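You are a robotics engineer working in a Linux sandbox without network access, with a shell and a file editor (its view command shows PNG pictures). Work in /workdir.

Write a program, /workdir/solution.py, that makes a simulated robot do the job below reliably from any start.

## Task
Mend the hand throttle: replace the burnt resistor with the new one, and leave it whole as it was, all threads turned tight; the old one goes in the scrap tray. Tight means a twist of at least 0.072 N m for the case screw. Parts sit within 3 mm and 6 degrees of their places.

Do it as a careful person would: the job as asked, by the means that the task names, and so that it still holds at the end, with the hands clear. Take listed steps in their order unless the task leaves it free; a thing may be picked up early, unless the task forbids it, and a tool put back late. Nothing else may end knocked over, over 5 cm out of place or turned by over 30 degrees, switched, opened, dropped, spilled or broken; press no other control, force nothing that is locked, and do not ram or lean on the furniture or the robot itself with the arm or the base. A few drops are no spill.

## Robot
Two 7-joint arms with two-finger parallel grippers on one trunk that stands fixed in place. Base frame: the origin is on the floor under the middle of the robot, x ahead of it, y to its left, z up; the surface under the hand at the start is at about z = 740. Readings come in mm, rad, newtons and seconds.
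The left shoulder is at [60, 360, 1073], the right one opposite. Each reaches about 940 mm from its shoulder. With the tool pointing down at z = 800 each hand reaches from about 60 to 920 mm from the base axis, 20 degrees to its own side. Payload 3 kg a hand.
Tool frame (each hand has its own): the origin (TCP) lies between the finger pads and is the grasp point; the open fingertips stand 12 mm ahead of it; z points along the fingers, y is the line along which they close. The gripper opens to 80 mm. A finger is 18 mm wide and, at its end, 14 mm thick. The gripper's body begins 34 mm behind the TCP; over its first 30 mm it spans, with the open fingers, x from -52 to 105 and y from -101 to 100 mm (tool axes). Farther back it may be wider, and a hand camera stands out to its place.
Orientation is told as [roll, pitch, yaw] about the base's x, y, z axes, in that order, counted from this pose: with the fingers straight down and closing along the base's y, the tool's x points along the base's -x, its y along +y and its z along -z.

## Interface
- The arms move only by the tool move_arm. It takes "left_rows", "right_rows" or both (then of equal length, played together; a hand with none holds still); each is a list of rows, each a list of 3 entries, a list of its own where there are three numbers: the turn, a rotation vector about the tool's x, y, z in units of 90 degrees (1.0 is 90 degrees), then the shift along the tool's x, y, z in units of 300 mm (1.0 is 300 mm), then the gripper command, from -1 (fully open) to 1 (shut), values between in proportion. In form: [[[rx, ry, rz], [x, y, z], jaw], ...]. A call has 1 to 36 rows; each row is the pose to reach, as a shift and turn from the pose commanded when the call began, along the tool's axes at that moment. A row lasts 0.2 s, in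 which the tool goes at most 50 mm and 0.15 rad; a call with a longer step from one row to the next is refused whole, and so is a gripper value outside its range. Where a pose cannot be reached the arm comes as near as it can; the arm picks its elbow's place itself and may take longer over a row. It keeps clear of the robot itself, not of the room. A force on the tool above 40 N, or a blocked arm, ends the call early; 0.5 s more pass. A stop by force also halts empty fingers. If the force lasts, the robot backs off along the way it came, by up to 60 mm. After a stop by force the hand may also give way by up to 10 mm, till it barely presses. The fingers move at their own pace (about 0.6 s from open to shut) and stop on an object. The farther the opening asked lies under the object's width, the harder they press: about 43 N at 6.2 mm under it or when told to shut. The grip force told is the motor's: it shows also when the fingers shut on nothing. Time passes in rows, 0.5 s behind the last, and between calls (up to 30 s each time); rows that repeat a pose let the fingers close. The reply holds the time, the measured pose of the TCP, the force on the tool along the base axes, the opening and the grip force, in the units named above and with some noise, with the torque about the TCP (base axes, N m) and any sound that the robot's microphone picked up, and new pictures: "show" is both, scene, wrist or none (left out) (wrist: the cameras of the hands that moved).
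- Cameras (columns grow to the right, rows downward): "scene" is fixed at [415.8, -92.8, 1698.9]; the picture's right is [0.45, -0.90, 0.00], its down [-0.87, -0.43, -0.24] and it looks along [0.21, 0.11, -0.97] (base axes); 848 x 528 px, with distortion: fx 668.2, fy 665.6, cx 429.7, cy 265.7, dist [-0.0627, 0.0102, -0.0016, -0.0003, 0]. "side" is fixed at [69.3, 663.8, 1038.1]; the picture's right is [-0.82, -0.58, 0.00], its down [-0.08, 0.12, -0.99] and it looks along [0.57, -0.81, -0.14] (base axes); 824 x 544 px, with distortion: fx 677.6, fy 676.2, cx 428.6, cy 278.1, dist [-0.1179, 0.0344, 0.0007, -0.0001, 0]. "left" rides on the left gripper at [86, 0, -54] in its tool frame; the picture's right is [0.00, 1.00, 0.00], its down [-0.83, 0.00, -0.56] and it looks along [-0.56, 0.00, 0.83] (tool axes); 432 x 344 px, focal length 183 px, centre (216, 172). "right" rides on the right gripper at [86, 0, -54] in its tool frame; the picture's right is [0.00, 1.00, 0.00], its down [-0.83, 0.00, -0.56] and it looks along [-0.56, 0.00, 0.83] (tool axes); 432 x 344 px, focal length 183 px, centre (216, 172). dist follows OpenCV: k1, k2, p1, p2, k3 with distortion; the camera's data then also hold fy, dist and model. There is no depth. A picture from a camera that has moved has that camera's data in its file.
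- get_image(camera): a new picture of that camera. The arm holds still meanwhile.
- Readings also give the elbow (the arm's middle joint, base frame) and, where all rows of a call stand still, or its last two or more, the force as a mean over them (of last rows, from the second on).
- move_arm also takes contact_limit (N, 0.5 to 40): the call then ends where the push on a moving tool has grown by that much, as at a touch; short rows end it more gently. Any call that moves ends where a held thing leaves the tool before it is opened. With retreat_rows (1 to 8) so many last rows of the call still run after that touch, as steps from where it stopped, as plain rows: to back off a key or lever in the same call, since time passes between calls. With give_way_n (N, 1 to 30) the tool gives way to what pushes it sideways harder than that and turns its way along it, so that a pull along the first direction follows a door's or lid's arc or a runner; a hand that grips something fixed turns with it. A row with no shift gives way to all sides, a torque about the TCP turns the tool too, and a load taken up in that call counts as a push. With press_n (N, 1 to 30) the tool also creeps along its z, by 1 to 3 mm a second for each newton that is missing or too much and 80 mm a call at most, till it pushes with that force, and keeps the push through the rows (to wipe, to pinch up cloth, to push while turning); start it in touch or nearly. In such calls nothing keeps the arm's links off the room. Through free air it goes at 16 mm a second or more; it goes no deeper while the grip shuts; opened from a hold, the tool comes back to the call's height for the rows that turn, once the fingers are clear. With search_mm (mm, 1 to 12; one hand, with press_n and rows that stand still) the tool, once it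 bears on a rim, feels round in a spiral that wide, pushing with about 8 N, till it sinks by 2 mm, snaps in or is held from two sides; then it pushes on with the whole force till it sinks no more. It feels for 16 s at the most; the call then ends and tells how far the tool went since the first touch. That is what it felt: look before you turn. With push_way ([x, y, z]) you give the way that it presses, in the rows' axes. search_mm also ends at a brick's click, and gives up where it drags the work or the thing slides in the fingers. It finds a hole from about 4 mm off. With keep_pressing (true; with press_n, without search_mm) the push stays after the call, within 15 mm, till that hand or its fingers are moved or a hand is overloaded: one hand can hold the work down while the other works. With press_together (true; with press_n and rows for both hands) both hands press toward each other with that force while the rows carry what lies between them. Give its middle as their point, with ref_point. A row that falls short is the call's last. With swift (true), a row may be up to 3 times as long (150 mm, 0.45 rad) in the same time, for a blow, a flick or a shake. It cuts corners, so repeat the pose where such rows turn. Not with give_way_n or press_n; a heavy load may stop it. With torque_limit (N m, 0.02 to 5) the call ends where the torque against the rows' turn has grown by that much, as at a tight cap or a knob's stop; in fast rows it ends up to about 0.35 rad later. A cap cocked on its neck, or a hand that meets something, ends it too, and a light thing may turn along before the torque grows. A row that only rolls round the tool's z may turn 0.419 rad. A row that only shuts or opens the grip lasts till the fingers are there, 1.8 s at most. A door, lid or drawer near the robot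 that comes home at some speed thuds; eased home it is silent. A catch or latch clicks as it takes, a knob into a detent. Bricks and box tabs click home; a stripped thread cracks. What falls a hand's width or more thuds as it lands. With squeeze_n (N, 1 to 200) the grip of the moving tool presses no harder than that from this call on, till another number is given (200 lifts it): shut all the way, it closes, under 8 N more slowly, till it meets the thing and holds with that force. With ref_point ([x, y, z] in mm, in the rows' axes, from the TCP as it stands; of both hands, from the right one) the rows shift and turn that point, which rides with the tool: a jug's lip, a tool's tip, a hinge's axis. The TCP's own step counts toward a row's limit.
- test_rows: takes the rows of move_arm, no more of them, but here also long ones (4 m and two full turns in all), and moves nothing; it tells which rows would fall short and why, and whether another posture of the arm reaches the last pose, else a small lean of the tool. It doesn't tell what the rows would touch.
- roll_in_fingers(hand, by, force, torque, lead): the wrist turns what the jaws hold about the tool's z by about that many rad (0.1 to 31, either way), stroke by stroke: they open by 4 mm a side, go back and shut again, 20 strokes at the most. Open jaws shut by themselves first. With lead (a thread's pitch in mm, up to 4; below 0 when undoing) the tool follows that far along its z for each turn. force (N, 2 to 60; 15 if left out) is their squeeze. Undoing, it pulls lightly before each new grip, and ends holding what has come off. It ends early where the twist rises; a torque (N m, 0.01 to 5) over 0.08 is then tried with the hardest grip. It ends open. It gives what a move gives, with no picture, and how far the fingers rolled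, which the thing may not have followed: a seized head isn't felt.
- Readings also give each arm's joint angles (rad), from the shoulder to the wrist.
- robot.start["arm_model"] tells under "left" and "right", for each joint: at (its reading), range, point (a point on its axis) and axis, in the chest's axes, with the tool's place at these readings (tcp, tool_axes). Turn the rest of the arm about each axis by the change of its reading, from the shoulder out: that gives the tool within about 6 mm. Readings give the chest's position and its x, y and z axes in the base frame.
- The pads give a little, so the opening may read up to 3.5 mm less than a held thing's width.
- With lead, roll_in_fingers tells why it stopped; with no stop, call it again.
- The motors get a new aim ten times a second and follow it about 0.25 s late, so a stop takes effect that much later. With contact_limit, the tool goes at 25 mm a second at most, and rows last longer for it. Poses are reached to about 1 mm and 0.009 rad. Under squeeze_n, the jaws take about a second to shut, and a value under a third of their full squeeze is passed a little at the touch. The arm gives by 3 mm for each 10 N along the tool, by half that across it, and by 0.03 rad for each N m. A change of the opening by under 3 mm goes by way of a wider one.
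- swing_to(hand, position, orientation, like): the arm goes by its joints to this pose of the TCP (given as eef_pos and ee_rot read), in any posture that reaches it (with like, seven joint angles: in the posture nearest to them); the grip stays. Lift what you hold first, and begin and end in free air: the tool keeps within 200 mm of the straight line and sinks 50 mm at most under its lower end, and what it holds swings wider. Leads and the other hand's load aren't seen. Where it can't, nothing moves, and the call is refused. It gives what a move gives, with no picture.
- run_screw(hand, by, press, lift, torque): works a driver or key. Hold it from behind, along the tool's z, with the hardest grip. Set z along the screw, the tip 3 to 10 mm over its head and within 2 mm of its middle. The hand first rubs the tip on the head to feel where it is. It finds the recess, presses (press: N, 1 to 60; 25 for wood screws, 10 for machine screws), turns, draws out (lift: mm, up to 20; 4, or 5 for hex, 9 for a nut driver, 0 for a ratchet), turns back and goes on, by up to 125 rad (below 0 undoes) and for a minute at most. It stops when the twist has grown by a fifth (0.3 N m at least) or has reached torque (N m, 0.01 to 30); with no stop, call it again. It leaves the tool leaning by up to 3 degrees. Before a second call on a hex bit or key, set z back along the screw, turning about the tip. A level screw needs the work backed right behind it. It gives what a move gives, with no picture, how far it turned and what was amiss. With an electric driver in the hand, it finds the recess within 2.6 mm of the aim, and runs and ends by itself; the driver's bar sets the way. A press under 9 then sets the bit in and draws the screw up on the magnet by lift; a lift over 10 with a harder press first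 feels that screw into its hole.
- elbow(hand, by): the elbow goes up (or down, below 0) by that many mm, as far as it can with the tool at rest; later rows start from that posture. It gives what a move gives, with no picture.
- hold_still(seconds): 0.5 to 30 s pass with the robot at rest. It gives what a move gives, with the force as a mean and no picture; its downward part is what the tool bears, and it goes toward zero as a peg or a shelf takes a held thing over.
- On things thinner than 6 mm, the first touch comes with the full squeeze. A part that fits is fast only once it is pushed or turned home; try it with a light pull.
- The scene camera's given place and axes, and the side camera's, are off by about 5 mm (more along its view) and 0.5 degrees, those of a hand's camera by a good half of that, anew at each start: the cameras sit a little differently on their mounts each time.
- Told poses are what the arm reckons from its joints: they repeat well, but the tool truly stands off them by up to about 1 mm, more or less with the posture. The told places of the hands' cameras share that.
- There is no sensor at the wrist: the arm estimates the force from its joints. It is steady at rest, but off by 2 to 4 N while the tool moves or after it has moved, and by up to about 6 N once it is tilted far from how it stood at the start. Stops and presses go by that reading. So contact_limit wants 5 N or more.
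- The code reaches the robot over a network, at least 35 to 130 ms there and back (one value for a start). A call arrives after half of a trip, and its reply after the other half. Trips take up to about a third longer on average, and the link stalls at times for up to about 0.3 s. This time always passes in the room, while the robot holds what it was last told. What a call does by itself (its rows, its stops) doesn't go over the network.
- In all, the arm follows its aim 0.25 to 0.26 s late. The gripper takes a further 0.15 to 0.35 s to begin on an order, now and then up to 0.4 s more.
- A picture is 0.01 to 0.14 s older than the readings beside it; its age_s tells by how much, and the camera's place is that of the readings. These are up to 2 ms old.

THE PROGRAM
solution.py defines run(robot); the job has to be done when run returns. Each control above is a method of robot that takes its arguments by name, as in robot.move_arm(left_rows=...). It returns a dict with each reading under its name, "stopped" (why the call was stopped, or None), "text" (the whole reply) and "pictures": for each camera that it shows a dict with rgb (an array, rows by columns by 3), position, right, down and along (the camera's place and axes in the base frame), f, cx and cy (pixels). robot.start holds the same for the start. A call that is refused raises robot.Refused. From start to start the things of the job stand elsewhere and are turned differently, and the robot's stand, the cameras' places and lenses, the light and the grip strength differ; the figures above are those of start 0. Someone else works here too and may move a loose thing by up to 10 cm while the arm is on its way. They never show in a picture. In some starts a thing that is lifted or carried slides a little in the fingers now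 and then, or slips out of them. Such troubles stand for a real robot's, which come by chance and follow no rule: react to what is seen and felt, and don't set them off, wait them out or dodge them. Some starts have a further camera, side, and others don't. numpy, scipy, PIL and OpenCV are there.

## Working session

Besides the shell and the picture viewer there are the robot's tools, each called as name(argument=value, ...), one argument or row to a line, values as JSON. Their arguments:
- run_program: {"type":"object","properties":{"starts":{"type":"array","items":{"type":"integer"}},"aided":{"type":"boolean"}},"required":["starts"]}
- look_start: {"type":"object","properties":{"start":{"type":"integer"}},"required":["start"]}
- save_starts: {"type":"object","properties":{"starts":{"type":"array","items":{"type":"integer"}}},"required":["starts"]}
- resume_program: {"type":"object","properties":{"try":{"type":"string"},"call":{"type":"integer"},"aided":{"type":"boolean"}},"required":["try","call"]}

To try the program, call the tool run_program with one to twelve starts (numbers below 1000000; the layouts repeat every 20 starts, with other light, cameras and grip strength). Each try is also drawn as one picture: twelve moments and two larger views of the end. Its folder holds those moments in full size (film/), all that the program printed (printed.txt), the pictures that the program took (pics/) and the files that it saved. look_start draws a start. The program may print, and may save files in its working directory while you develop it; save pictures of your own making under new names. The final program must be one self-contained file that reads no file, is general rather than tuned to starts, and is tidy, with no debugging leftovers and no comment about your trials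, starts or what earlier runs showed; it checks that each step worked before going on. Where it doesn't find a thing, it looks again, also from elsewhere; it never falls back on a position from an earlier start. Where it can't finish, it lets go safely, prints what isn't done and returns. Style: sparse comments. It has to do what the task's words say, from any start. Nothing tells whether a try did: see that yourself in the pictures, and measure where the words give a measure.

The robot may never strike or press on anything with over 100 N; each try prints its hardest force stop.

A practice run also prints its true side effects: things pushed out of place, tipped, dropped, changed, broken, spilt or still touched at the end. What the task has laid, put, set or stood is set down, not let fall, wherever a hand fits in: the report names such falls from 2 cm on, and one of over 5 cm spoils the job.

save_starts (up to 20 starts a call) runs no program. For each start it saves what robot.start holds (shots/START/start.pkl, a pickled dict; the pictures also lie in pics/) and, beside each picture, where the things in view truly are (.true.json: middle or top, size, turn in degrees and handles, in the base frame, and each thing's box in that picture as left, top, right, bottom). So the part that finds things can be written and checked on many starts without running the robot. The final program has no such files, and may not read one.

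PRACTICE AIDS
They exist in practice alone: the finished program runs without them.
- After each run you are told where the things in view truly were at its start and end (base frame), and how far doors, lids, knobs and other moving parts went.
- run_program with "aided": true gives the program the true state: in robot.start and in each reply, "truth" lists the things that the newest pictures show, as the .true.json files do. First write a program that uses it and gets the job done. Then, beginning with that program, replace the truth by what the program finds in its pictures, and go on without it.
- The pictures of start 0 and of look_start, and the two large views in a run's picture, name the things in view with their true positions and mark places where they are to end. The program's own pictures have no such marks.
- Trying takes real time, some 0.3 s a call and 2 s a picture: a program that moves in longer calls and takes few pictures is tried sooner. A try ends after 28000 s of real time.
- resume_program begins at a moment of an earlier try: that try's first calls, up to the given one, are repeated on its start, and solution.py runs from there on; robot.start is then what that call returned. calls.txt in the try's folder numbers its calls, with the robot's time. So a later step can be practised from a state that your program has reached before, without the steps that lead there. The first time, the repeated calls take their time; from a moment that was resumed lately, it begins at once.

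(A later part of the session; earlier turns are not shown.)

```bash
cd /workdir; cat src/s3_view.py src/s4_arm.py
```

```text
def ramp(values, low, high):
    return np.clip((values - low) / (high - low), 0, 1).astype(np.float32)


def sample(image, pixels):
    pixels = np.nan_to_num(pixels).clip(-9999, 9999).astype(np.float32)
    return cv2.remap(image, pixels[..., 0], pixels[..., 1], cv2.INTER_LINEAR)


def paint(mask, pixels, value=1):
    hull = cv2.convexHull(np.round(pixels.clip(-9999, 9999) * 16).astype(np.int32))
    cv2.fillConvexPoly(mask, hull, value, shift=4)


class View:
    """A picture with its camera, and colours taken relative to the blue work board."""

    def __init__(self, picture, floor, trim=None, tool=None, opening=0.0):
        self.picture, self.tool = picture, tool
        self.trim = np.zeros(6) if trim is None else trim
        u, _, vt = np.linalg.svd(np.array([picture[k] for k in ("right", "down", "along")]).T)
        self.told = Pose(picture["position"], u @ vt).raised(-floor)
        rgb = picture["rgb"].astype(np.float32)
        self.clear = np.zeros(rgb.shape[:2], np.float32)
        self.clear[2:-2, 2:-2] = 1
        if tool is not None:
            self.clear[int(0.92 * len(rgb)):] = 0
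            self.hide([tool((piece + (0, opening / 2, 0)) * (1, side, 1)) for side in (-1, 1) for piece in FINGER])
        red, green, blue = rgb.transpose(2, 0, 1)
        board = (blue > 1.04 * red) & (green > 1.04 * red) & (green < 1.12 * blue) & (green > 80) & (self.clear > 0)
        self.rgb = rgb / (np.median(rgb[board], 0) if board.sum() > 500 else np.float32((140, 165, 180)))
        self.maps = {}

    def hide(self, pieces):
        for points in pieces:
            paint(self.clear, self.project(points), 0)

    def camera(self, trim=None):
        return self.told.nudged(self.trim if trim is None else trim)

    def project(self, points, trim=None):
        seen = self.camera(trim).inverse(points)
        depth = np.maximum(seen[..., 2], 1.0)
        x, y = seen[..., 0] / depth, seen[..., 1] / depth
        lens = self.picture
        if lens.get("dist") is not None:
            k1, k2, p1, p2, k3 = lens["dist"]
            r2 = np.minimum(x * x + y * y, 1.0)
            scale = 1 + r2 * (k1 + r2 * (k2 + r2 * k3))
            x, y = (x * scale + 2 * p1 * x * y + p2 * (r2 + 2 * x * x),
                    y * scale + 2 * p2 * x * y + p1 * (r2 + 2 * y * y))
        return np.stack([lens["cx"] + lens["f"] * x, lens["cy"] + lens.get("fy", lens["f"]) * y], -1)

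    def colour(self, name):
        """How much each pixel looks like the named material, from 0 to 1."""
        if not self.maps:
            red, green, blue = cv2.GaussianBlur(self.rgb, (0, 0), 0.6).transpose(2, 0, 1)
            light = (red + green + blue) / 3
            warmth = (red - blue) / (light + 0.08)
            greenness = (green - np.maximum(red, blue)) / (light + 0.08)
            redness = (red - 2 * green + blue) / (light + 0.08)
            plain = ramp(greenness, 0.3, 0.05)
            dull = plain * ramp(redness, 0.6, 0.3)
            self.maps = {
                "green": 1 - plain,
                "red": ramp(redness, 0.6, 1.1),
                "black": ramp(light, 0.55, 0.3) * dull,
                "warm": ramp(warmth, 0.1, 0.4) * plain,
                "white": ramp(warmth, 0.08, 0.2) * ramp(warmth, 0.8, 0.6) * ramp(light, 0.5, 0.75),
                "copper": ramp(warmth, 0.1, 0.25) * ramp(light, 0.45, 0.7) * plain,
                "brown": ramp(warmth, 0.15, 0.35) * ramp(light, 1.0, 0.7) * dull,
                "yellow": ramp(warmth, 0.35, 0.55) * ramp(redness, -0.02, -0.12) * plain,
                "dark": ramp(light, 0.8, 0.3),
                "board": ramp(warmth, 0.25, 0.12) * plain * ramp(light, 0.15, 0.3),
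            }
        return self.maps[name]


def silhouette(view, model, pose):
    """Points on the visible outline of a model's convex pieces, with pixels, outward normals and colours."""
    hulls, found = [], []
    for corners, _ in model:
        pixels = view.project(pose(corners))
        order = cv2.convexHull(pixels.astype(np.float32), returnPoints=False)[:, 0]
        edges = np.roll(pixels[order], -1, 0) - pixels[order]
        spans = np.linalg.norm(edges, axis=1) + 1e-9
        normals = edges[:, ::-1] * (1, -1) / spans[:, None]
        normals *= np.sign(np.sum(normals * (pixels[order] - pixels.mean(0))))
        hulls.append((corners[order], pixels[order], spans, normals))
    for k, (corners, _, spans, normals) in enumerate(hulls):
        if model[k][1] is None:
            continue
        ends = np.cumsum(spans)
        marks = np.linspace(0, ends[-1], int(np.clip(ends[-1] / 3, 16, 200)), endpoint=False) + 0.01
        edge = np.searchsorted(ends, marks).clip(0, len(ends) - 1)
        left = (ends[edge] - marks)[:, None] / spans[edge, None]
        points = corners[edge] * left + np.roll(corners, -1, 0)[edge] * (1 - left)
        pixels, outward = view.project(pose(points)), normals[edge]
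        keep = sample(view.clear, pixels + np.reshape([-3, 0, 3], (3, 1, 1)) * outward).min(0) > 0.9
        for other, (_, rim, _, rim_normals) in enumerate(hulls):
            if other != k:
                beyond = (pixels + 1.5 * outward) @ rim_normals.T - np.sum(rim * rim_normals, 1)
                keep &= beyond.max(1) > 0.5
        if keep.any():
            found.append((points[keep], pixels[keep], outward[keep], model[k][1]))
    return found


def find_edges(view, pixels, normals, colour, reach):
    """For each outline pixel, how far outward the colour really ends and how clear that edge is."""
    offsets = np.arange(-2 * reach - 8, 2 * reach + 9) / 2
    line = pixels[:, None] + offsets[:, None] * normals[:, None]
    lines = [line + side * normals[:, None, ::-1] * (1, -1) for side in (-1, 0, 1)]
    strength = sum(sample(view.colour(colour), each) for each in lines) / 3
    step = cv2.filter2D(strength, -1, np.float32([[1, 1, 1, 1, 1, 0, -1, -1, -1, -1, -1]]) / 5)
    step *= cv2.erode(sample(view.clear, line), np.ones((1, 7), np.uint8))
    rough = (step * np.exp(-0.3 * (offsets / reach) ** 2) * (abs(offsets) <= reach)).argmax(1)
    rows = np.arange(len(pixels))
    rgb = sum(sample(view.rgb, each) for each in lines) / 3
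    contrast = rgb[rows, (rough - 5).clip(0)] - rgb[rows, rough + 5]
    slope = -np.gradient(np.einsum("ijk,ik->ij", rgb, contrast), axis=1)
    slope = np.maximum(slope, 0) ** 3 * (abs(offsets - offsets[rough, None]) <= 2) + 1e-12
    return slope @ offsets / slope.sum(1), ramp(step[rows, rough], 0.15, 0.5)


def fit(views, model, pose, slack=(5, 5, 0, 0, 0, 5), reach=(6, 3, 2), trim=None):
    """Fits a model's outline to pictures. Returns its pose and the share of the outline that matches.

    slack: how far the pose may be off along and about its own axes, 0 for fixed.
    trim: a camera's mounting error, to be fitted too and updated in place.
    """
    spread = np.concatenate([slack, np.zeros(6) if trim is None else MOUNT_SPREAD])
    free = np.flatnonzero(spread)
    state = np.concatenate([np.zeros(6), np.zeros(6) if trim is None else trim])
    match = 0.0
    for radius in reach:
        edges = []
        for view in views:
            for points, pixels, normals, colour in silhouette(view, model, pose.nudged(state[:6])):
                offsets, weights = find_edges(view, pixels, normals, colour, radius)
                edges.append((view, points, pixels + offsets[:, None] * normals, normals, weights))
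        if sum(edge[4].sum() for edge in edges) < 5:
            return pose, 0.0
        weights = np.concatenate([edge[4] for edge in edges])

        def misses(values):
            state[free] = values
            placed, mount = pose.nudged(state[:6]), None if trim is None else state[6:]
            return np.concatenate([np.sum((view.project(placed(points), mount) - seen) * normals, 1)
                                   for view, points, seen, normals, _ in edges])

        def cost(values):
            stray = 3 * values / spread[free]
            return np.concatenate([np.arcsinh(misses(values) * 5 / radius) * weights, stray * np.hypot(1, stray / 2)])

        solution = least_squares(cost, state[free].copy(), loss="soft_l1", max_nfev=20).x
        match = float(np.mean((abs(misses(solution)) < 1.2) & (weights > 0.3)))
        if trim is not None:
            trim[:] = state[6:]
    return pose.nudged(state[:6]), match


def best(fits):
    return max(fits, key=lambda each: each[1])


def inside(outline, points, margin=0.0):
    outline = np.float32(outline)
    return np.array([cv2.pointPolygonTest(outline, (float(x), float(y)), True) > -margin for x, y in points[:, :2]], bool)


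def ground(centre, span, cell):
    """A square grid of points on the board."""
    steps = np.arange(-span, span + cell / 2, cell)
    x, y = np.meshgrid(centre[0] + steps, centre[1] + steps)
    return np.stack([x, y, np.zeros_like(x)], -1)


def from_above(view, points, colour, heights):
    """A colour's strength over the points, at each of the heights."""
    pixels = [view.project(points + z * UP) for z in heights]
    return np.array([sample(view.colour(colour) * view.clear, each) for each in pixels])


def spot(view, part, centre, span, height=None, count=3):
    """Rough places of a part that lies level within span of the centre, the likeliest first."""
    radius = np.linalg.norm(part.corners[:, :2], axis=1).max()
    cell = float(np.clip(radius / 25, 1.5, 3))
    size = int((radius + 12) / cell)
    points = ground(centre, span, cell) + (part.rest if height is None else height) * UP
    shown = [(corners, colour, corners[:, 2].min() + np.ptp(corners[:, 2]) * np.array([0.15, 0.85]))
             for corners, colour in part.pieces if colour]
    layers = [from_above(view, points, colour, heights).min(0) for _, colour, heights in shown]
    around = 0.3 * from_above(view, points, "board", shown[0][2]).max(0) - layers[0]
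    scores, yaws = np.full(points.shape[:2], -9.0), np.zeros(points.shape[:2])
    for yaw in np.arange(0, part.period, 7.5):
        masks = np.zeros((len(shown), 2 * size + 1, 2 * size + 1), np.float32)
        for mask, (corners, _, _) in zip(masks, shown):
            paint(mask, level((0, 0, 0), yaw)(corners)[:, :2] / cell + size)
        distance = cv2.distanceTransform(np.uint8(masks.max(0) == 0), cv2.DIST_L2, 3) * cell
        ring = np.float32((distance > 4) & (distance < 11))
        score = cv2.filter2D(around, -1, ring / ring.sum(), borderType=cv2.BORDER_CONSTANT)
        for layer, mask in zip(layers, masks):
            score += cv2.filter2D(layer, -1, mask / masks.sum(), borderType=cv2.BORDER_CONSTANT)
        yaws[score > scores] = yaw
        scores = np.maximum(scores, score)
    places = []
    while len(places) < count and scores.max() > 0.45:
        at = np.unravel_index(scores.argmax(), scores.shape)
        places.append((level(points[at], yaws[at]), float(scores[at])))
        scores[np.linalg.norm(points - points[at], axis=-1) < max(20, radius / 2)] = -9
    return places


def bare_board(views, points, ignored=None):
    """Which points of a grid have nothing standing on them, but for the ignored convex piece."""
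    bare = np.zeros(points.shape[:2], bool)
    for view in views:
        board = view.colour("board") * view.clear
        if ignored is not None:
            paint(board, view.project(ignored))
        bare |= np.min([sample(board, view.project(points + z * UP)) for z in (1, 14)], 0) > 0.5
    return cv2.medianBlur(np.uint8(bare), 3)


def clearance(views, centre, span):
    """A function that tells how far points are from anything but bare board."""
    cell = 2.0
    points = ground(centre, span, cell)
    bare = cv2.copyMakeBorder(bare_board(views, points)[1:-1, 1:-1], 1, 1, 1, 1, cv2.BORDER_CONSTANT)
    distance = cv2.distanceTransform(bare, cv2.DIST_L2, 5) * cell

    def at(places):
        index = np.round((places[..., :2] - points[0, 0, :2]) / cell).astype(int).clip(0, len(points) - 1)
        return distance[index[..., 1], index[..., 0]]

    return at


class Arm:
    """One arm with its camera. Heights count from the board as this arm has felt it."""

    def __init__(self, robot, readings, side):
        self.robot, self.readings, self.side = robot, readings, side
        self.sign = 1 if side == "left" else -1
        self.model = robot.start["arm_model"][side]
        self.floor = BOARD_TOP
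        self.trim = np.zeros(6)
        self.aim = self.pose
        self.jaw = 1 - min(self.opening, 80) / 40
        self.load = self.held = None
        self.width = 0.0

    def read(self, name):
        return self.readings[f"{self.side}_{name}"]

    @property
    def opening(self):
        return self.read("opening")

    @property
    def pose(self):
        rotation = Rotation.from_euler("xyz", self.read("ee_rot")).as_matrix()
        return Pose(self.read("eef_pos"), rotation @ FINGERS_DOWN).raised(-self.floor)

    @property
    def shoulder(self):
        chest = Pose(self.readings["chest position"], np.transpose(self.readings["chest axes"]))
        return chest(self.model["point"][0]) - self.floor * UP

    def bearing(self, tool):
        return np.degrees(np.arctan2(*(tool.p - self.shoulder)[1::-1]))

    def winding(self, tool):
        """How far a tool pose turns the last joint from the middle of its range, in degrees."""
        return wrap(attitude(tool)[2] - self.bearing(tool) + self.sign * 52)

    def spare(self, tool):
        """By how many mm a tool pose is within reach."""
        axis = tool.R[:, 2]
        to_flange = tool.p - 207 * axis - self.shoulder
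        along = to_flange @ axis
        return 719 - np.hypot(along, length(to_flange - along * axis) - 88)

    def reaches(self, tool):
        return self.spare(tool) > 8 and abs(self.winding(tool)) < 140

    def within_reach(self, tool):
        """The pose drawn toward the shoulder as far as needed."""
        inward = (self.shoulder - tool.p) * (1, 1, 0)
        return tool.shifted(inward / length(inward) * 1.1 * max(0.0, 20 - self.spare(tool)))

    def roll_room(self):
        """How far the tool can still roll backward (below 0) and forward, in rad."""
        low, high = self.model["range"][6]
        angle = self.read("joint angles")[6]
        return sorted((self.sign * (angle - high + 0.15), self.sign * (angle - low - 0.15)))

    def call(self, name, **arguments):
        reply = getattr(self.robot, name)(**arguments)
        self.readings.update(reply)
        return reply["stopped"]

    def tool(self, name, **arguments):
        """Runs one of the robot's own routines with this hand."""
        stopped = self.call(name, hand=self.side, **arguments)
        self.aim = self.pose
        return stopped

    def play(self, rows, **options):
        """Plays rows of (turn in rad, shift in mm, jaw) and keeps track of the commanded pose."""
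        scaled = [[(np.array(spin) * 2 / np.pi).tolist(), (np.array(shift) / 300).tolist(), float(jaw)]
                  for spin, shift, jaw in rows]
        stopped = self.call("move_arm", **{f"{self.side}_rows": scaled}, **options)
        spin, shift, self.jaw = rows[-1]
        end = self.aim * Pose(shift, turn(np.degrees(spin)))
        if not stopped:
            self.aim = end
        elif "row's line" in stopped:
            way = (end.p - self.aim.p) / max(length(shift), 1e-6)
            self.aim = self.aim.shifted(way * ((self.pose.p - self.aim.p) @ way))
        else:
            self.aim = self.pose
        if self.load and not self.holds():
            raise Miss(f"the {self.load.name} slipped out of the fingers")
        return stopped

    def holds(self):
        return self.load is not None and self.opening > self.width - 3.5

    def move(self, *poses, pace=45, **options):
        """Goes through the poses in straight lines. Returns why it was stopped, if it was."""
        here = np.concatenate([self.aim.p, attitude(self.aim)])
        wound = self.bearing(self.aim) + self.sign * np.degrees(self.read("joint angles")[6])
        here[5] = wound + wrap(here[5] - wound)
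        path = [here]
        for pose in poses:
            there = np.concatenate([pose.p, attitude(pose)])
            if abs(wrap(there[5] - path[-1][5])) < 20:
                there[5] = path[-1][5] + wrap(there[5] - path[-1][5])
            else:
                there[5] = self.bearing(pose) - self.sign * 52 + self.winding(pose)
            change = there - path[-1]
            steps = int(max(length(change[:3]) / pace, length(change[3:]) / 8)) + 1
            path += list(path[-1] + np.outer(np.arange(1, steps + 1) / steps, change))
        while len(path) > 1:
            count = sum(np.cumprod([abs(state[5] - path[0][5]) < 165 for state in path[1:37]]))
            steps = [self.aim.inverse * downward(state[:3], state[5], state[3:5]) for state in path[1:count + 1]]
            stopped = self.play([(Rotation.from_matrix(step.R).as_rotvec(), step.p, self.jaw) for step in steps], **options)
            if stopped:
                return stopped
            path = path[count:]
        return None

    def go(self, *poses, pace=45):
        """A move through free air, which has to arrive."""
        stopped = self.move(*poses, pace=pace)
        miss = self.aim.inverse * self.pose
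        share = 1.0 if length(miss.p) > 3 else 0.15
        self.aim = self.aim.nudged(share * np.concatenate([miss.p, Rotation.from_matrix(miss.R).as_rotvec(degrees=True)]))
        if stopped:
            raise Miss(f"the {self.side} arm was stopped: {stopped}")

    def travel(self, target, height=60, pace=45):
        """Up, across at no less than the height, and down."""
        start = self.aim
        if not self.load and length((target.p - start.p)[:2]) > 260:
            height = max(height, 130)
        height = max(height, start.p[2], target.p[2])
        corners = [pose.raised(height - pose.p[2]) for pose in (start, target) if pose.p[2] < height - 1]
        self.go(*corners, target, pace=pace)

    def tuck_elbow(self):
        """Brings the elbow back over the line to the hand, since it creeps sideways toward the walls."""
        joints = list(self.read("joint angles"))
        if abs(joints[2]) > 0.35 and not self.load:
            self.travel(self.within_reach(self.aim.raised(max(0.0, 130 - self.aim.p[2]))))
            joints[0], joints[2], joints[4] = float(np.radians(self.bearing(self.aim))), 0.0, 0.0
            with suppress(self.robot.Refused):
                self.tool("swing_to", position=self.read("eef_pos"), orientation=self.read("ee_rot"), like=joints)

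    def park(self):
        place = downward(self.shoulder * (1, 1, 0) + (360, self.sign * 30, 250))
        if length(place.p - self.aim.p) > 20:
            self.tuck_elbow()
            self.travel(place, 150)

    def feel(self, target, expected=0.0):
        """Goes slowly to the target or a touch. Returns how far short of the target the tool is.

        A stop earlier than expected counts only if it comes twice at the same place.
        """
        way = (target.p - self.aim.p) / max(length(target.p - self.aim.p), 1e-6)
        short = np.inf
        for _ in range(5):
            before = short
            stopped = self.move(target, pace=2.2, contact_limit=6)
            short = (target.p - self.pose.p) @ way
            if not stopped or short < expected or before - short < 0.6:
                break
        return short

    def steer(self, target):
        """The target, set off against the sideways error that the arm shows at present."""
        return target.shifted(((self.aim.p - self.pose.p) * (1, 1, 0)).clip(-1, 1))

    def touch(self, target, doubt=3.0):
        """The height by which the fingertips meet something above (+) or below (-) the target."""
        self.go(target.raised(doubt + 2))
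        short = self.feel(target.raised(-doubt - 3), expected=doubt + 4)
        return short - doubt - 3

    def grip(self, opening, **options):
        self.play([((0, 0, 0), (0, 0, 0), 1 - opening / 40)], **options)

    def open_on_the_way(self, opening):
        self.jaw = 1 - opening / 40

    def roll(self, angle):
        steps = int(abs(angle) / 0.41) + 1
        return self.play([((0, 0, angle * k / steps), (0, 0, 0), self.jaw) for k in range(1, steps + 1)])

    def stroke(self, angle, sink, squeeze, back=True):
        """Shuts on a screw head, rolls and sinks with it, lets go and rolls back."""
        steps, loose = int(abs(angle) / 0.415) + 1, self.jaw
        rows = [((0, 0, angle * k / steps), (0, 0, sink * k / steps), 1) for k in (*range(steps + 1), steps)]
        rows += [((0, 0, angle * k / steps), (0, 0, sink), loose) for k in range(steps, -1 if back else steps - 1, -1)]
        return self.play(rows, squeeze_n=squeeze)

    def pinch(self, tool, width, margin=MARGIN):
        """Comes down on either side of a thing and shuts on it."""
        axis, self.width = tool.R[:, 2], width
        self.open_on_the_way(width + margin)
        self.travel(tool.shifted(-30 * axis), 55)
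        self.go(tool.shifted(-15 * axis))
        if self.feel(self.steer(tool)) > 2.5:
            raise Miss("the fingers met something on their way down")
        self.grip(0, squeeze_n=200)
        if abs(self.opening - width) > 1.5 + 0.08 * width:
            raise Miss("the fingers did not close on what they should")
        self.width = self.opening

    def let_go(self, rise=25):
        """Opens a little and draws back along the fingers."""
        self.load = None
        if self.jaw == 1:
            self.grip(max(self.opening, self.width) + MARGIN)
        self.go(self.aim.shifted(-rise * self.aim.R[:, 2]), pace=10)

    def look(self):
        picture = self.robot.get_image(camera=self.side)["pictures"][self.side]
        return View(picture, self.floor, self.trim, self.pose, self.opening)

    def look_at(self, point, yaw=0.0, height=70, ahead=25, aside=0):
        """Takes a picture of a point from above, with the fingers out of its way."""
        self.open_on_the_way(80)
        tool = downward((point[0], point[1], height), yaw) * Pose((-ahead, aside, 0))
        self.travel(self.within_reach(tool))
        return self.look()
```

```bash
cd /workdir; cat src/s5_job.py
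```

```text
class Bench:
    """The two arms, and what they have seen of the things on the board."""

    def __init__(self, robot):
        self.robot = robot
        readings = dict(robot.start)
        self.arms = self.left, self.right = Arm(robot, readings, "left"), Arm(robot, readings, "right")
        self.case = None
        self.seen = {}
        self.views = []

    def use(self, arm):
        (self.right if arm is self.left else self.left).park()
        arm.tuck_elbow()
        return arm

    def find_throttle(self):
        arm = self.use(self.left)
        pictures = self.robot.start["pictures"]
        views = [View(pictures[name], BOARD_TOP) for name in ("left", "right", "scene") if name in pictures]
        for lookout in (None, (560, 150), (700, 0), (420, 0), (560, -150)):
            if lookout:
                views = [arm.look_at(lookout, height=300, ahead=0)]
            places = [place for view in views for place in spot(view, THROTTLE, (600, 0), 450, count=1)]
            for pose, _ in sorted(places, key=lambda place: -place[1]):
                view = arm.look_at(pose(THROTTLE.middle), height=150)
                for pose, _ in spot(view, THROTTLE, pose.p, 150, count=1):
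                    pose, match = fit([view], THROTTLE.pieces, pose, (15, 15, 15, 0, 0, 15), (10, 6, 3, 2))
                    if match > 0.6:
                        self.case = pose
                        return
        raise Trouble("the throttle was not found")

    def calibrate(self, arm):
        """Feels the height of the cover, then works out the camera's mounting from views all round."""
        self.use(arm)
        arm.open_on_the_way(0)
        target = self.case * downward((-12, -30, COVER_TOP + TIP))
        arm.travel(target.raised(20))
        rise = arm.touch(target, doubt=8)
        if abs(rise) > 9:
            raise Trouble("the throttle was not felt where it was seen")
        rise += self.case.p[2]
        arm.floor += rise
        arm.aim = arm.aim.raised(-rise)
        self.case = self.case.raised(-self.case.p[2])
        arm.go(arm.aim.raised(20))
        for _ in range(3):
            views = [arm.look_at(self.case(THROTTLE.middle), self.case.yaw + arm.sign * yaw, height, ahead, arm.sign * aside)
                     for yaw, height, ahead, aside in CALIBRATION_VIEWS]
            pose, match = fit(views, THROTTLE.pieces, self.case, (15, 15, 0, 0, 0, 15), (10, 6, 3, 2, 2), arm.trim)
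            if match > 0.7:
                self.case = pose
                return
            arm.trim[:] = 0
            self.find_case(arm, THROTTLE)
        raise Trouble(f"the {arm.side} camera could not be set up")

    def see_case(self, arm, part, height=85, yaw=-10):
        """Measures where the open or closed case lies now. Returns whether it was recognised."""
        view = arm.look_at(self.case(THROTTLE.middle), self.case.yaw + yaw, height)
        pose, match = fit([view], part.pieces, self.case, reach=(8, 4, 2))
        if match < 0.5:
            places = [place for place, _ in spot(view, part, self.case.p, 130, count=2)]
            for place in sorted(places, key=lambda place: length(place.p - self.case.p))[:1]:
                pose, match = fit([view], part.pieces, place, reach=(8, 4, 2))
                match -= 0.1
        if match >= 0.5:
            self.case = pose
        return match >= 0.5

    def find_case(self, arm, part):
        for height, yaw in ((85, -10), (110, -50 * arm.sign), (200, 0)):
            if self.see_case(arm, part, height, yaw):
                return
        raise Trouble(f"the {part.name} was not found")

    def overview(self, arm, side):
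        return arm.look_at(self.case((10, side, 0)), self.case.yaw, 200, ahead=30)

    def guesses(self, part):
        """Rough places of a part: where it was last, then from one lookout after another."""
        if part in self.seen:
            yield self.seen[part]
        lookouts = [(self.right, -150), (self.left, 130), (self.right, -300), (self.left, 280), (self.left, 0)]
        for arm, side in lookouts:
            view = self.overview(self.use(arm), side)
            for pose, score in spot(view, part, self.case((0, side, 0)), 330, count=2):
                if score > 0.55 and self.may_lie(part, pose):
                    yield pose

    def may_lie(self, part, pose):
        return inside(WORK_AREA, self.case.inverse([pose.p]))[0] and -8 < pose.p[2] - part.rest < 35

    def over_case(self, point, margin=0.0):
        return inside(OUTLINE, self.case.inverse([point]), margin)[0]

    def explain(self, views, part, guess):
        """The best fit near a guess, with the benefit of the doubt for lying flat or in its own place."""
        pose, match = fit(views, part.pieces, guess, part.slack)
        fits = [(pose, match)]
        if not self.over_case(pose(part.middle)):
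            flat, match = fit(views, part.pieces, part.flat(pose), (8, 8, 0, 0, 0, 8))
            fits.append((flat, match + 0.1))
        elif part.home:
            home = self.case * part.home
            homely, match = fit(views, part.pieces, home, (1.5, 1.5, 1, 0, 0, 15 if part is TRIGGER else 2), (4, 2))
            if length(homely.p - home.p) < 2.5:
                fits.append((level(home.p, homely.yaw), match + 0.2))
        return best((pose, match * self.may_lie(part, pose)) for pose, match in fits)

    def measure(self, arm, part, guess):
        """The pose of a part at or near the guess and how well it matches, from two pictures close by."""
        if part is COVER and length((guess.p - self.case.p)[:2]) < 50:
            self.see_case(arm, THROTTLE)
        elif self.over_case(guess.p, 60) or part in (NEW, TRIGGER, COVER) and arm.spare(downward(self.case.p)) > -80:
            self.find_case(arm, CASE)
        for _ in range(3):
            self.views = [arm.look_at(guess(part.middle), self.case.yaw - 10 - extra * arm.sign, part.viewing_height, ahead=15)
                          for extra in (90, 0)]
            pose, match = self.explain(self.views, part, guess)
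            if match < 0.8:
                roughs = [rough for height in part.heights for rough, _ in spot(self.views[1], part, guess.p, 150, part.rest + height, 2)]
                pose, match = best([(pose, match)] + [self.explain(self.views, part, rough) for rough in roughs])
            if match < 0.45 or length((pose.p - guess.p)[:2]) < 30:
                break
            guess = pose
        return pose, match

    def arms_for(self, tool):
        """The arms that reach a tool pose, the left one first unless it has to stretch."""
        arms = sorted(self.arms, key=lambda arm: -min(arm.spare(tool), 25))
        return arms[:1] + [arm for arm in arms[1:] if arm.spare(tool) > 15]

    def locate(self, part, liked, trusted=True):
        """Finds a part, if possible with one of the liked arms. Returns the arm that saw it and its pose.

        A fair match will do where the part is trusted to be, or once every other guess has been tried.
        """
        expected, sightings = [self.seen[part]] if trusted and part in self.seen else [], []

        def second_thoughts():
            for pose, _ in sorted(sightings, key=lambda sighting: -sighting[1])[:2]:
                expected.append(pose)
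                yield pose

        fresh = (guess for guess in self.guesses(part) if not near(guess, [pose for pose, _ in sightings]))
        for guess in chain(fresh, second_thoughts()):
            able = self.arms_for(downward(guess(part.middle) + TIP * UP))
            arm = self.use(next((arm for arm in liked if arm in able), able[0]))
            pose, match = self.measure(arm, part, guess)
            if match > (0.52 if near(pose, expected) else 0.75):
                self.seen[part] = pose
                return arm, pose
            sightings.append((pose, match))
        raise Trouble(f"the {part.name} was not found")

    def clutter(self, part, pose):
        """Points on top of whatever stands near a part that has just been measured."""
        points = ground(pose.p, 66, 3)
        swollen = np.vstack([pose(part.corners) + step for step in product((-1.5, 1.5), repeat=3)])
        points = points[bare_board(self.views, points, swollen) == 0]
        points = points[~inside(OUTLINE, self.case.inverse(points), 3)]
        return np.vstack([points + 20 * UP, self.case(CASE_TOPS)])

    def free_place(self, arm, part, pose, held, arms):
        """The nearest place with room for the part and the fingers, which the arms all reach."""
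        side = float(np.clip(self.case.inverse(pose.p)[1] + 100 * arm.sign, -150, 150))
        views = [self.overview(arm, side), arm.look_at(self.case((30, side / 2, 0)), self.case.yaw - 60 * arm.sign, 150)]
        room = clearance(views, self.case.p, 400)
        fingers = [grip.tool(prism(rectangle(-9, 9, -grip.width / 2 - 20, grip.width / 2 + 20), 0)) for grip in part.grips]
        hull = cv2.convexHull(np.vstack([part.corners, *fingers])[:, :2].astype(np.float32))[:, 0]
        shape = ground((0, 0), 100, 8).reshape(-1, 3)
        shape = np.vstack([shape[inside(hull, shape)], prism(hull, 0)])
        places = ground(self.case.p, 320, 10).reshape(-1, 3) + part.rest * UP
        options = []
        for extra in (0, -30, 30, -60, 60):
            turned = level((0, 0, 0), pose.yaw + extra)
            gap = room(places[:, None] + turned(shape)).min(1)
            cost = np.linalg.norm(places - pose.p, axis=1) + abs(extra) + 8 * np.maximum(0, 25 - gap)
            options += [(cost[k], turned.shifted(places[k])) for k in np.flatnonzero(gap > 6)]
        for _, place in sorted(options, key=lambda option: option[0]):
            tool = place * held.inverse
            ahead, aside, _ = self.case.inverse(tool.p)
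            if ahead < 60 and aside < 150 and arm.reaches(tool) and all(each.spare(downward(tool.p)) > 40 for each in arms):
                return place
        raise Trouble(f"there is no room to lay the {part.name} down")
```

```bash
cd /workdir; cat src/s6_parts.py
```

```text
class Handling(Bench):
    """Picking parts up and putting them where they belong."""

    def __init__(self, robot):
        super().__init__(robot)
        self.refuge = None

    def grips(self, arm, part, pose, grips, clutter=None):
        """The ways in which an arm can hold a part at a pose, each with a cost for awkwardness."""
        if part.period == 180:
            pose = Pose(pose.p, turn((0, 0, pose.yaw)) @ turn((0, -np.degrees(np.arcsin(pose.R[2, 0])), 0)))
        options = []
        for (rank, grip), flip, pitch in product(enumerate(grips), (0, 180), (0, -8, 8, -16, 16, -24, 24)):
            for roll in (0, -13, 13) if grip in BY_THE_SIDES else (0,):
                middle = (0, 0, TIP - 3 * (part is not COVER) - 7 * (part is COVER))
                tool = pose * grip.tool * level(middle, flip) * Pose(R=turn((roll, pitch, 0))) * Pose(np.negative(middle))
                reach = (grip.width + MARGIN) / 2 + 14
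                tool = tool.raised(max(0.0, 1.2 - tool(prism(rectangle(-9, 9, -reach, reach), TIP))[:, 2].min()))
                palm = tool(PALM)
                if palm[:, 2].min() < 25 or arm.spare(tool) < 2 or abs(arm.winding(tool)) > 145:
                    continue
                cost = 3 * rank + flip / 30 + abs(pitch) + abs(roll) / 2 + 2 * max(0, 12 - arm.spare(tool))
                cost += 0.3 * max(0, self.case.inverse(palm)[:, 0].max() - 185) + 0.5 * max(0, abs(arm.winding(tool)) - 115)
                if clutter is not None:
                    x, y, z = tool.inverse(clutter).T
                    gap = np.max([abs(x) - 9, abs(y) - reach, grip.width / 2 - abs(y), 3 * (z - TIP)], 0).min()
                    cost += 12 * max(0, 3 - gap)
                options.append((cost, Grip(tool, grip.width, grip.fitting)))
        return options

    def choose_grip(self, arm, part, pose, failed):
        options = self.grips(arm, part, pose, part.grips, self.clutter(part, pose) if part.period == 180 else None)
        if not options:
            raise Trouble(f"the {part.name} is out of reach")

        def cost(option):
            offsets = [option[1].tool.inverse * tool for tool in failed]
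            repeats = sum(length(offset.p) < 6 and abs(wrap(offset.yaw, 180)) < 30 for offset in offsets)
            return option[0] + 25 * repeats + 20 * (part is NEW and not option[1].fitting)

        return min(options, key=cost)[1]

    def pick(self, arm, part, pose, grip):
        """Grips a part and lifts it to the carrying height."""
        arm.pinch(grip.tool, grip.width)
        arm.load, arm.held = part, part.in_hand(grip.tool, pose)
        arm.held.p[[0, 2]] += (arm.pose.inverse * grip.tool).p[[0, 2]]
        arm.go(arm.aim.raised(max(CARRY - pose(part.corners)[:, 2].min(), 10)), pace=7)

    def has_slid(self, arm, view):
        """Whether the part is seen to have slid in the fingers; if so, its hold is measured anew."""
        model = [(arm.held(corners), colour) for corners, colour in arm.load.pieces]
        _, unmoved = fit([view], model, view.tool, (1.5, 1, 1.5, 0, 1.5, 1), (2,))
        if unmoved > 0.75:
            return False
        pose, match = best(fit([view], model, view.tool.nudged((0, 0, 0, 0, pitch, 0)), (8, 1, 8, 1, 12, 2)) for pitch in (0, -12, 12))
        held = view.tool.inverse * pose * arm.held
        moved = np.linalg.norm(held(arm.load.corners) - arm.held(arm.load.corners), axis=1).max()
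        if match < max(0.6, unmoved + 0.2) or moved < 3:
            return False
        arm.held = held
        return True

    def carry(self, arm, place):
        """Takes the held part to above a place. Returns the view from there."""
        tool = place * arm.held.inverse
        arm.travel(tool.raised(max(CARRY - place(arm.load.corners)[:, 2].min(), 10)), 0, pace=30)
        return arm.look()

    def lower(self, arm, place, stages=(8,), press=0.0, doubt=2.0):
        """Lowers the held part to the place. Returns whether it got there."""
        tool = place * arm.held.inverse
        for height in stages:
            if arm.feel(arm.steer(tool.raised(height))) > 2:
                return False
            if arm.load is TRIGGER and self.has_slid(arm, arm.look()):
                return False
        short = arm.feel(arm.steer(tool.raised(-press)), expected=press + 1.5)
        if short > 0.7:
            arm.move(arm.aim.raised(arm.pose.p[2] - arm.aim.p[2]))
        return short < press + doubt

    def set_down(self, arm, place, **how):
        if self.has_slid(arm, self.carry(arm, place)):
            self.carry(arm, place)
        if not self.lower(arm, place, **how):
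            raise Miss(f"the {arm.load.name} did not go all the way down")
        self.release(arm)

    def release(self, arm):
        if arm.load:
            self.seen[arm.load] = arm.pose * arm.held
        arm.let_go()

    def recover(self, arm):
        """Empties the hand after a miss."""
        try:
            if arm.holds():
                self.set_down(arm, self.refuge, stages=(), press=3, doubt=30)
                return
        except Miss:
            pass
        self.release(arm)

    def at_home(self, part, pose):
        offset = (self.case * part.home).inverse * pose
        slope = np.degrees(np.arcsin(abs(pose.R[2, 0]))) if part.period == 180 else offset.lean
        return length(offset.p) < 3.5 and slope < 6 and abs(wrap(offset.yaw, part.period)) < 20

    def sits(self, arm, part, pose):
        """Whether a part is seen in its place, and is felt to be all the way down."""
        if not self.at_home(part, pose):
            return False
        for point, opening in part.probes:
            pitch = 0 if arm.spare(downward(self.case(point))) > 10 else -8
            target = downward(self.case(point), self.case.yaw, (0, pitch)) * Pose(-TIP * UP)
            arm.open_on_the_way(opening)
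            arm.travel(target.raised(14), 55)
            rise = arm.touch(target, doubt=6)
            arm.go(target.raised(20))
            if abs(rise) > 1.5:
                return False
        return True

    def bring(self, part, arms, arrived, deliver=None, lifted=None):
        """Moves a part until it has arrived: by deliver with one of the arms, or else onto the board."""
        failed = []
        for _ in range(8):
            arm, pose = self.locate(part, arms, trusted=not failed)
            if arrived(arm, pose):
                return
            if self.at_home(part, pose):
                pose = self.case * part.home
            grip = self.choose_grip(arm, part, pose, failed)
            direct = deliver and arm in arms and (part is BURNT or grip.fitting and part.lies_on_board(pose))
            stays = direct and part.lies_on_board(pose)
            self.refuge = pose if stays else self.free_place(arm, part, pose, part.in_hand(grip.tool, pose), arms[:1])
            try:
                failed.append(grip.tool)
                self.pick(arm, part, pose, grip)
                failed.clear()
                if lifted and not lifted(arm, pose):
                    continue
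                if direct:
                    deliver(arm)
                else:
                    self.set_down(arm, self.refuge, press=1.5, doubt=4)
            except Miss:
                self.recover(arm)
        raise Trouble(f"the {part.name} would not go where it belongs")

    def home_arms(self, part):
        return self.arms_for(self.case * part.home * part.grips[0].tool)

    def put_back(self, part, **how):
        self.bring(part, self.home_arms(part), lambda arm, pose: self.sits(arm, part, pose),
                   lambda arm: self.set_down(arm, self.case * part.home, **how))

    def set_trigger(self, shell):
        """Turns the trigger on its pin to its rest, by shutting the fingers on its blade there."""
        arm = self.use(self.home_arms(TRIGGER)[0])
        self.find_case(arm, shell)
        for angle in (0, -8, 0, 8, 0):
            try:
                arm.pinch(self.case * PIVOT * level((0, 0, 0), angle) * BLADE_PINCH, TRIGGER.grips[0].width, 13)
                done = angle == 0
            except Miss:
                done = False
            arm.let_go()
            if done:
                return
        raise Trouble("the trigger could not be set straight")

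    def take_trigger_out(self):
        self.set_trigger(CASE)
        self.seen[TRIGGER] = self.case * PIVOT
        self.bring(TRIGGER, self.home_arms(TRIGGER), lambda arm, pose: TRIGGER.lies_on_board(pose))

    def see_tray(self, views):
        """Measures where the tray lies now. Returns whether it was recognised."""
        guesses = [self.seen[TRAY]] + [pose for pose, _ in spot(views[-1], TRAY, self.seen[TRAY].p, 170, count=1)]
        pose, match = best(fit(views, TRAY.pieces, guess, TRAY.slack, (10, 5, 2)) for guess in guesses)
        if match > 0.5:
            self.seen[TRAY] = pose
        return match > 0.5

    def scrap_burnt(self):
        arms = [self.right, self.left]

        def arrived(arm, pose):
            if self.over_case(pose.p) or not self.see_tray(self.views):
                return False
            return bool(np.all(abs(self.seen[TRAY].inverse(pose.p)) < (47, 35, 17)))

        def deliver(arm):
            for _ in range(3):
                tray = self.seen[TRAY]
                place = level(tray((0, 0, TRAY_FLOOR + BURNT.rest)), (arm.aim * arm.held).yaw)
                if not arm.reaches(place * arm.held.inverse):
                    break
                view = self.carry(arm, place)
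                view.hide([view.tool(arm.held(BURNT.corners))])
                if not self.see_tray([view]):
                    break
                if length(self.seen[TRAY].p - tray.p) < 6:
                    if self.lower(arm, place, press=3, doubt=4):
                        return self.release(arm)
                    break
            self.recover(arm)
            find_tray()

        def find_tray():
            _, tray = self.locate(TRAY, [self.right, self.left])
            arms[:] = sorted(self.arms_for(downward(tray.p + 20 * UP)), key=lambda arm: arm.sign)

        find_tray()
        self.seen[BURNT] = self.case * SEAT
        self.bring(BURNT, arms, arrived, deliver)

    def fit_new(self):
        def deliver(arm):
            seat = self.case * SEAT
            seat = seat.raised(STOP_TOP + 0.3 - (seat * BY_THE_ENDS.tool)((0, 0, TIP))[2])
            options = self.grips(arm, NEW, seat, [BY_THE_ENDS])
            if not options:
                raise Miss("the cradle is out of reach")
            tool = min(options, key=lambda option: option[0])[1].tool
            self.has_slid(arm, self.carry(arm, Pose(seat.p, tool.R @ arm.held.R)))
            for shift in (0, 1.3, -1.3):
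                place = Pose(seat((shift, 0, 0)), tool.R @ arm.held.R)
                self.carry(arm, place)
                if self.lower(arm, place, (9,), 0, 3.2):
                    return self.release(arm)
            raise Miss("the new resistor did not go between its stops")

        self.bring(NEW, self.home_arms(NEW), lambda arm, pose: self.sits(arm, NEW, pose), deliver)
```

```bash
cd /workdir; cat src/s7_screws.py; cat dev/tail.py
```

```text
class Job(Handling):
    """The screws, and the order of the work."""

    def over_screw(self, arm, place, rise):
        """The tool's pose with the fingertips that high above the cover on either side of a screw."""
        return downward(self.case((*place, COVER_TOP + TIP + rise)), attitude(arm.aim)[2])

    def screw_arm(self, place):
        return self.use(self.arms_for(downward(self.case((*place, COVER_TOP + TIP))))[0])

    def feel_cover(self, arm, place):
        """The cover's height beside a screw, against its nominal height."""
        self.find_case(arm, THROTTLE)
        arm.open_on_the_way(15)
        arm.travel(self.over_screw(arm, place, 14), 55)
        return arm.touch(self.over_screw(arm, place, 0))

    def head_rise(self, arm, place, base):
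        """How far a screw's head stands above its seated height, by touch."""
        arm.go(self.over_screw(arm, place, 14))
        arm.grip(0)
        rise = arm.touch(self.over_screw(arm, place, HEAD_TOP - COVER_TOP + 2.5), doubt=4) + 2.5
        arm.go(self.over_screw(arm, place, 14))
        return rise - base

    def straddle(self, arm, place, height):
        arm.grip(15)
        target = self.over_screw(arm, place, height + 1.3)
        arm.go(target.raised(6))
        arm.go(arm.steer(target), pace=4)

    def spin(self, arm, place, base, rise, goal):
        """Turns a screw with the fingers from one height of its head to another."""
        way = np.sign(rise - goal)
        arm.roll(arm.roll_room()[int(way < 0)])
        self.straddle(arm, place, base + rise)
        left_over = abs(rise - goal) / PITCH * 2 * np.pi
        while left_over > 0.3:
            angle = min(left_over, abs(arm.roll_room()[int(way > 0)]))
            left_over -= angle
            sunk = rise - np.clip(rise - way * angle / (2 * np.pi) * PITCH, 0, THREAD)
            rise -= sunk
            if arm.stroke(way * angle, sunk, 200 if way < 0 else 34, back=left_over > 0.3):
                break
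        arm.grip(15)
        arm.go(arm.aim.raised(10))

    def turn_screw(self, place, goal, done):
        """Spins a screw until its head is felt at a height that will do. Returns the arm and the cover's height."""
        arm = self.screw_arm(place)
        for _ in range(4):
            base = self.feel_cover(arm, place)
            self.spin(arm, place, base, float(np.clip(self.head_rise(arm, place, base), 0, THREAD)), goal)
            if done(self.head_rise(arm, place, base)):
                return arm, base
        raise Trouble("a screw would not turn in its thread")

    def undo_screws(self):
        for place in SCREWS:
            self.turn_screw(place, THREAD + 0.8, lambda rise: rise > THREAD - 0.9)

    def take_cover_off(self):
        tries = []

        def arrived(arm, pose):
            if tries and self.at_home(COVER, pose):
                self.undo_screws()
                self.use(arm)
            tries.append(pose)
            return COVER.lies_on_board(pose)

        def lifted(arm, pose):
            """Puts the cover down again if the case hangs from it."""
            if len(tries) > 3 or not self.at_home(COVER, pose):
                return True
            view, cover = arm.look(), arm.pose * arm.held
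            view.hide([cover(corners) for corners, _ in COVER.pieces])
            stayed, hangs = (fit([view], CASE.pieces, self.case.raised(rise), (2, 2, 0, 0, 0, 1), (3, 2))[1]
                             for rise in (0, cover.p[2] - THREAD))
            if hangs > stayed:
                self.lower(arm, pose, (), 1)
                self.release(arm)
            return hangs <= stayed

        self.seen[COVER] = self.case
        self.bring(COVER, self.home_arms(COVER), arrived, lifted=lifted)

    def tighten_by_hand(self, place):
        """Runs a screw in. Returns whether the fingers were strong enough to bring it up to its twist."""
        arm, base = self.turn_screw(place, -0.4, lambda rise: rise < 0.7)
        arm.roll(arm.roll_room()[0] + 1.0)
        self.straddle(arm, place, base)
        stopped = arm.tool("roll_in_fingers", by=6.0, force=60, lead=0.01, torque=TWIST)
        arm.jaw = 1 - arm.opening / 40
        arm.go(downward(arm.aim.p + 14 * UP, attitude(arm.aim)[2]))
        return "torque asked" in (stopped or "")

    def find_driver(self, arm):
        for side in (280, 200, 380, 100):
            for guess, _ in spot(self.overview(arm, side), DRIVER, self.case((0, side, 0)), 180, count=2):
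                views = [arm.look_at(guess.p, self.case.yaw + yaw, 150, ahead=25) for yaw in (-90, 0)]
                handle = DRIVER_GRIP.tool.p
                model = [(corners - handle, colour) for corners, colour in DRIVER.pieces]
                pose, match = fit(views, model, level(guess.p + handle), (20, 20, 0, 4, 4, 0), (12, 6, 3, 3))
                if match > 0.4:
                    return pose * Pose(-handle)
        raise Trouble("the screwdriver was not found")

    def find_tip(self, arm, view):
        """Measures where the tip of the held screwdriver is."""
        tip = view.tool * arm.held
        fits = [fit([view], DRIVER_TIP, tip.nudged((x, 0, 0, 0, 0, 0)), (12, 8, 0, 0, 0, 0), (6, 3, 2)) for x in (0, -6, 6)]
        pose, match = best(fits)
        if match > 0.5:
            point = view.tool.inverse(pose.p)
            axis = np.cross(UP, point / length(point))
            arm.held = Pose(point, turn(np.degrees(axis)) @ FINGERS_DOWN)

    def hover(self, arm, point, height):
        """Holds the tool upright with the screwdriver's tip above a point. Returns the view from there."""
        tool = downward((0, 0, 0), self.case.yaw)
        arm.travel(tool.shifted(point + height * UP - tool(arm.held.p)), 0, pace=30)
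        return arm.look()

    def tighten_with_driver(self, arm, place):
        head = self.case((*place, HEAD_TOP))
        for _ in range(3):
            self.find_tip(arm, self.hover(arm, self.case((place[0] - 20, 70, 0)), 50))
            self.hover(arm, head, 17)
            self.hover(arm, head, 6)
            stopped = arm.tool("run_screw", by=3.0, press=10, lift=4, torque=TWIST + 0.01)
            arm.go(arm.aim.raised(15))
            if "torque" in (stopped or ""):
                return
        raise Trouble("a screw could not be brought up to its twist")

    def return_driver(self, arm, hole):
        for _ in range(3):
            view = self.hover(arm, hole, BLOCK_TOP + 25)
            self.find_tip(arm, view)
            pose, match = fit([view], BLOCK_HOLE, level(hole), (8, 8, 0, 0, 0, 0), (8, 4, 2))
            place = level(pose.p if match > 0.6 else hole, (arm.aim * arm.held).yaw)
            arm.go((place * arm.held.inverse).raised(BLOCK_TOP + 8))
            if self.lower(arm, place, (BLOCK_TOP + 3, BLOCK_TOP - 10), 0, 5):
                arm.width += 12
                return arm.let_go(45)
        raise Trouble("the screwdriver would not go back into its block")

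    def tighten_screws(self):
        slack = [place for place in SCREWS if not self.tighten_by_hand(place)]
        if not slack:
            return
        arm = self.use(self.left)
        self.find_case(arm, THROTTLE)
        driver = self.find_driver(arm)
        hole = driver((0, 0, BLOCK_TOP / 2)) * (1, 1, 0)
        tool = downward(driver(DRIVER_GRIP.tool.p), self.case.yaw)
        arm.open_on_the_way(60)
        arm.travel(tool.raised(45))
        arm.pinch(tool, DRIVER_GRIP.width, 28)
        arm.load, arm.held = DRIVER, arm.pose.inverse * driver
        arm.go(arm.aim.raised(BLOCK_TOP + 25), pace=7)
        view = arm.look()
        self.find_tip(arm, view)
        try:
            for place in slack:
                self.tighten_with_driver(arm, place)
        finally:
            if arm.holds():
                self.return_driver(arm, hole)

    def get_ready(self):
        self.find_throttle()
        self.calibrate(self.right)
        self.calibrate(self.left)

    def steps(self):
        return [("find the throttle", self.get_ready),
                ("undo the screws", self.undo_screws),
                ("take the cover off", self.take_cover_off),
                ("take the trigger out", self.take_trigger_out),
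                ("scrap the burnt resistor", self.scrap_burnt),
                ("fit the new resistor", self.fit_new),
                ("put the trigger back", lambda: self.put_back(TRIGGER, stages=(22, 13))),
                ("put the cover back", lambda: self.put_back(COVER, stages=(15, 6), press=2)),
                ("tighten the screws", self.tighten_screws),
                ("set the trigger straight", lambda: self.set_trigger(THROTTLE))]

    def clear_hands(self):
        for arm in self.arms:
            with suppress(Trouble, self.robot.Refused):
                if arm.load:
                    self.recover(arm)
                arm.park()


def run(robot):
    job = Job(robot)
    steps = job.steps()
    try:
        while steps:
            steps[0][1]()
            steps.pop(0)
    except (Trouble, robot.Refused) as trouble:
        print(f"Stopped because {trouble}. Not done: {', '.join(name for name, _ in steps)}.")
    job.clear_hands()


# ---- development logging (not part of the final program) ----
import pickle as _pickle, sys as _sys, traceback as _tb
np.set_printoptions(precision=2, suppress=True, linewidth=200)
_LOG = open("log.txt", "w"); _S = {"n": 0, "truth": [], "views": [], "t": 0}
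def _log(*a):
    print(*a, file=_LOG, flush=True)
def _fmt(P):
    a = Rotation.from_matrix(P.R).as_euler("xyz", degrees=True)
    return "%s r%.1f p%.1f y%.2f" % (P.p, a[0], a[1], a[2])
def _who(n=2, k=3):
    f = _sys._getframe(n); out = []
    while f and len(out) < k:
        if not f.f_code.co_name.startswith(("_", "<")): out.append(f.f_code.co_name)
        f = f.f_back
    return "<".join(out)
class _Robot:
    def __init__(s, r): s._r = r; s.start = r.start; s.Refused = r.Refused
    def __getattr__(s, name):
        def _f(**kw):
            r = getattr(s._r, name)(**kw); _S["n"] += 1
            if r.get("truth") is not None and name == "get_image": _S["truth"] = r["truth"]
            if name == "get_image": return r
            side = kw.get("hand") or ("left" if "left_rows" in kw else "right")
            ex = [l[:330] for l in r["text"].split("\n") if not l.startswith(("clock", "left_", "right_", "chest", "left joints", "right joints"))]
            _S["t"] = r["clock"]
            _log("#%d %.1f %s %s p%s rot%s F%s op%.1f gf%.0f q3 %.2f q7 %.2f %s" % (_S["n"], r["clock"], side[0], _who(2, 5), np.array(r[side + "_eef_pos"]) - (0, 0, 746), np.degrees(r[side + "_ee_rot"]).round(1), np.array(r[side + "_force"]), r[side + "_opening"], r[side + "_grip_force"], r[side + "_joint angles"][2], r[side + "_joint angles"][6], ex or ""))
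            return r
        return _f
_look = Arm.look
def _look2(self):
    v = _look(self); v.n = _S["n"]; v.truth = _S["truth"]
    _S["views"].append(dict(n=v.n, side=self.side, floor=self.floor, trim=self.trim.copy(), p=v.tool.p, R=v.tool.R, op=self.opening, truth=v.truth, who=_who(2, 4), cam={k: x for k, x in v.picture.items() if k != "rgb"}))
    cv2.imwrite("v%03d.png" % v.n, v.picture["rgb"][:, :, ::-1]); _pickle.dump(_S["views"], open("views.pkl", "wb"))
    _log("VIEW %d %s" % (v.n, _who(2, 4)), "; ".join("%s %s y%s t%s" % (t["name"].split()[-1] if "resistor" not in t["name"] else t["name"].split()[0], [int(c) for c in t["centre"]], int(t["yaw"]), t.get("tilt")) for t in v.truth if "centre" in t and not any(w in t["name"] for w in ("leaflet", "board"))))
    return v
Arm.look = _look2
_fit = fit
def fit(views, model, pose, *a, **k):
    P, m = _fit(views, model, pose, *a, **k)
    name = [p.name for p in globals().values() if isinstance(p, Part) and p.pieces is model]
    d = pose.inverse * P
    _log("  FIT", _who(2, 2), name, [getattr(v, "n", 0) for v in views], _fmt(P), "m%.2f" % m, "delta", _fmt(d), k.get("trim", ""))
    return P, m
_spot = spot
def spot(views, part, *a, **k):
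    r = _spot(views, part, *a, **k)
    _log("  SPOT", _who(2, 2), part.name, [(p.p[:2].round().tolist(), round(p.yaw), round(s, 2)) for p, s in r])
    return r
def _wrap(cls, name):
    f = getattr(cls, name)
    def _g(self, *a, **k):
        try:
            r = f(self, *a, **k)
        except Trouble as e:
            _log("  TROUBLE", name, e); raise
        _log("  =", name, *[x.name for x in a if isinstance(x, Part)], "%.2f" % r if isinstance(r, float) else _fmt(r) if isinstance(r, Pose) else r if isinstance(r, (bool, np.bool_, str)) else "%s %s w%.0f" % (r.tool.p, attitude(r.tool).round(), r.width) if isinstance(r, Grip) else "%s m%.2f" % (_fmt(r[0]), r[1]) if isinstance(r, tuple) and isinstance(r[0], Pose) else "", "t=%.0f #%d" % (_S["t"], _S["n"]))
        return r
    setattr(cls, name, _g)
for _n in ("feel", "touch", "pinch"): _wrap(Arm, _n)
for _c in Job.__mro__[:-1]:
  for _n, _f in list(vars(_c).items()):
    if callable(_f) and not _n.startswith("_") and _n not in ("use", "guesses", "arms_for", "home_arms", "screw_arm", "over_screw", "over_case", "may_lie", "overview", "at_home", "locate", "carry", "straddle", "grips", "clutter", "explain", "steps", "hover", "release", "find_case") and not _n.endswith("_grips"): _wrap(_c, _n)
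_run = run
def run(robot):
    try:
        _run(_Robot(robot))
    except Exception:
        _log(_tb.format_exc()); print(_tb.format_exc()[-400:])
```

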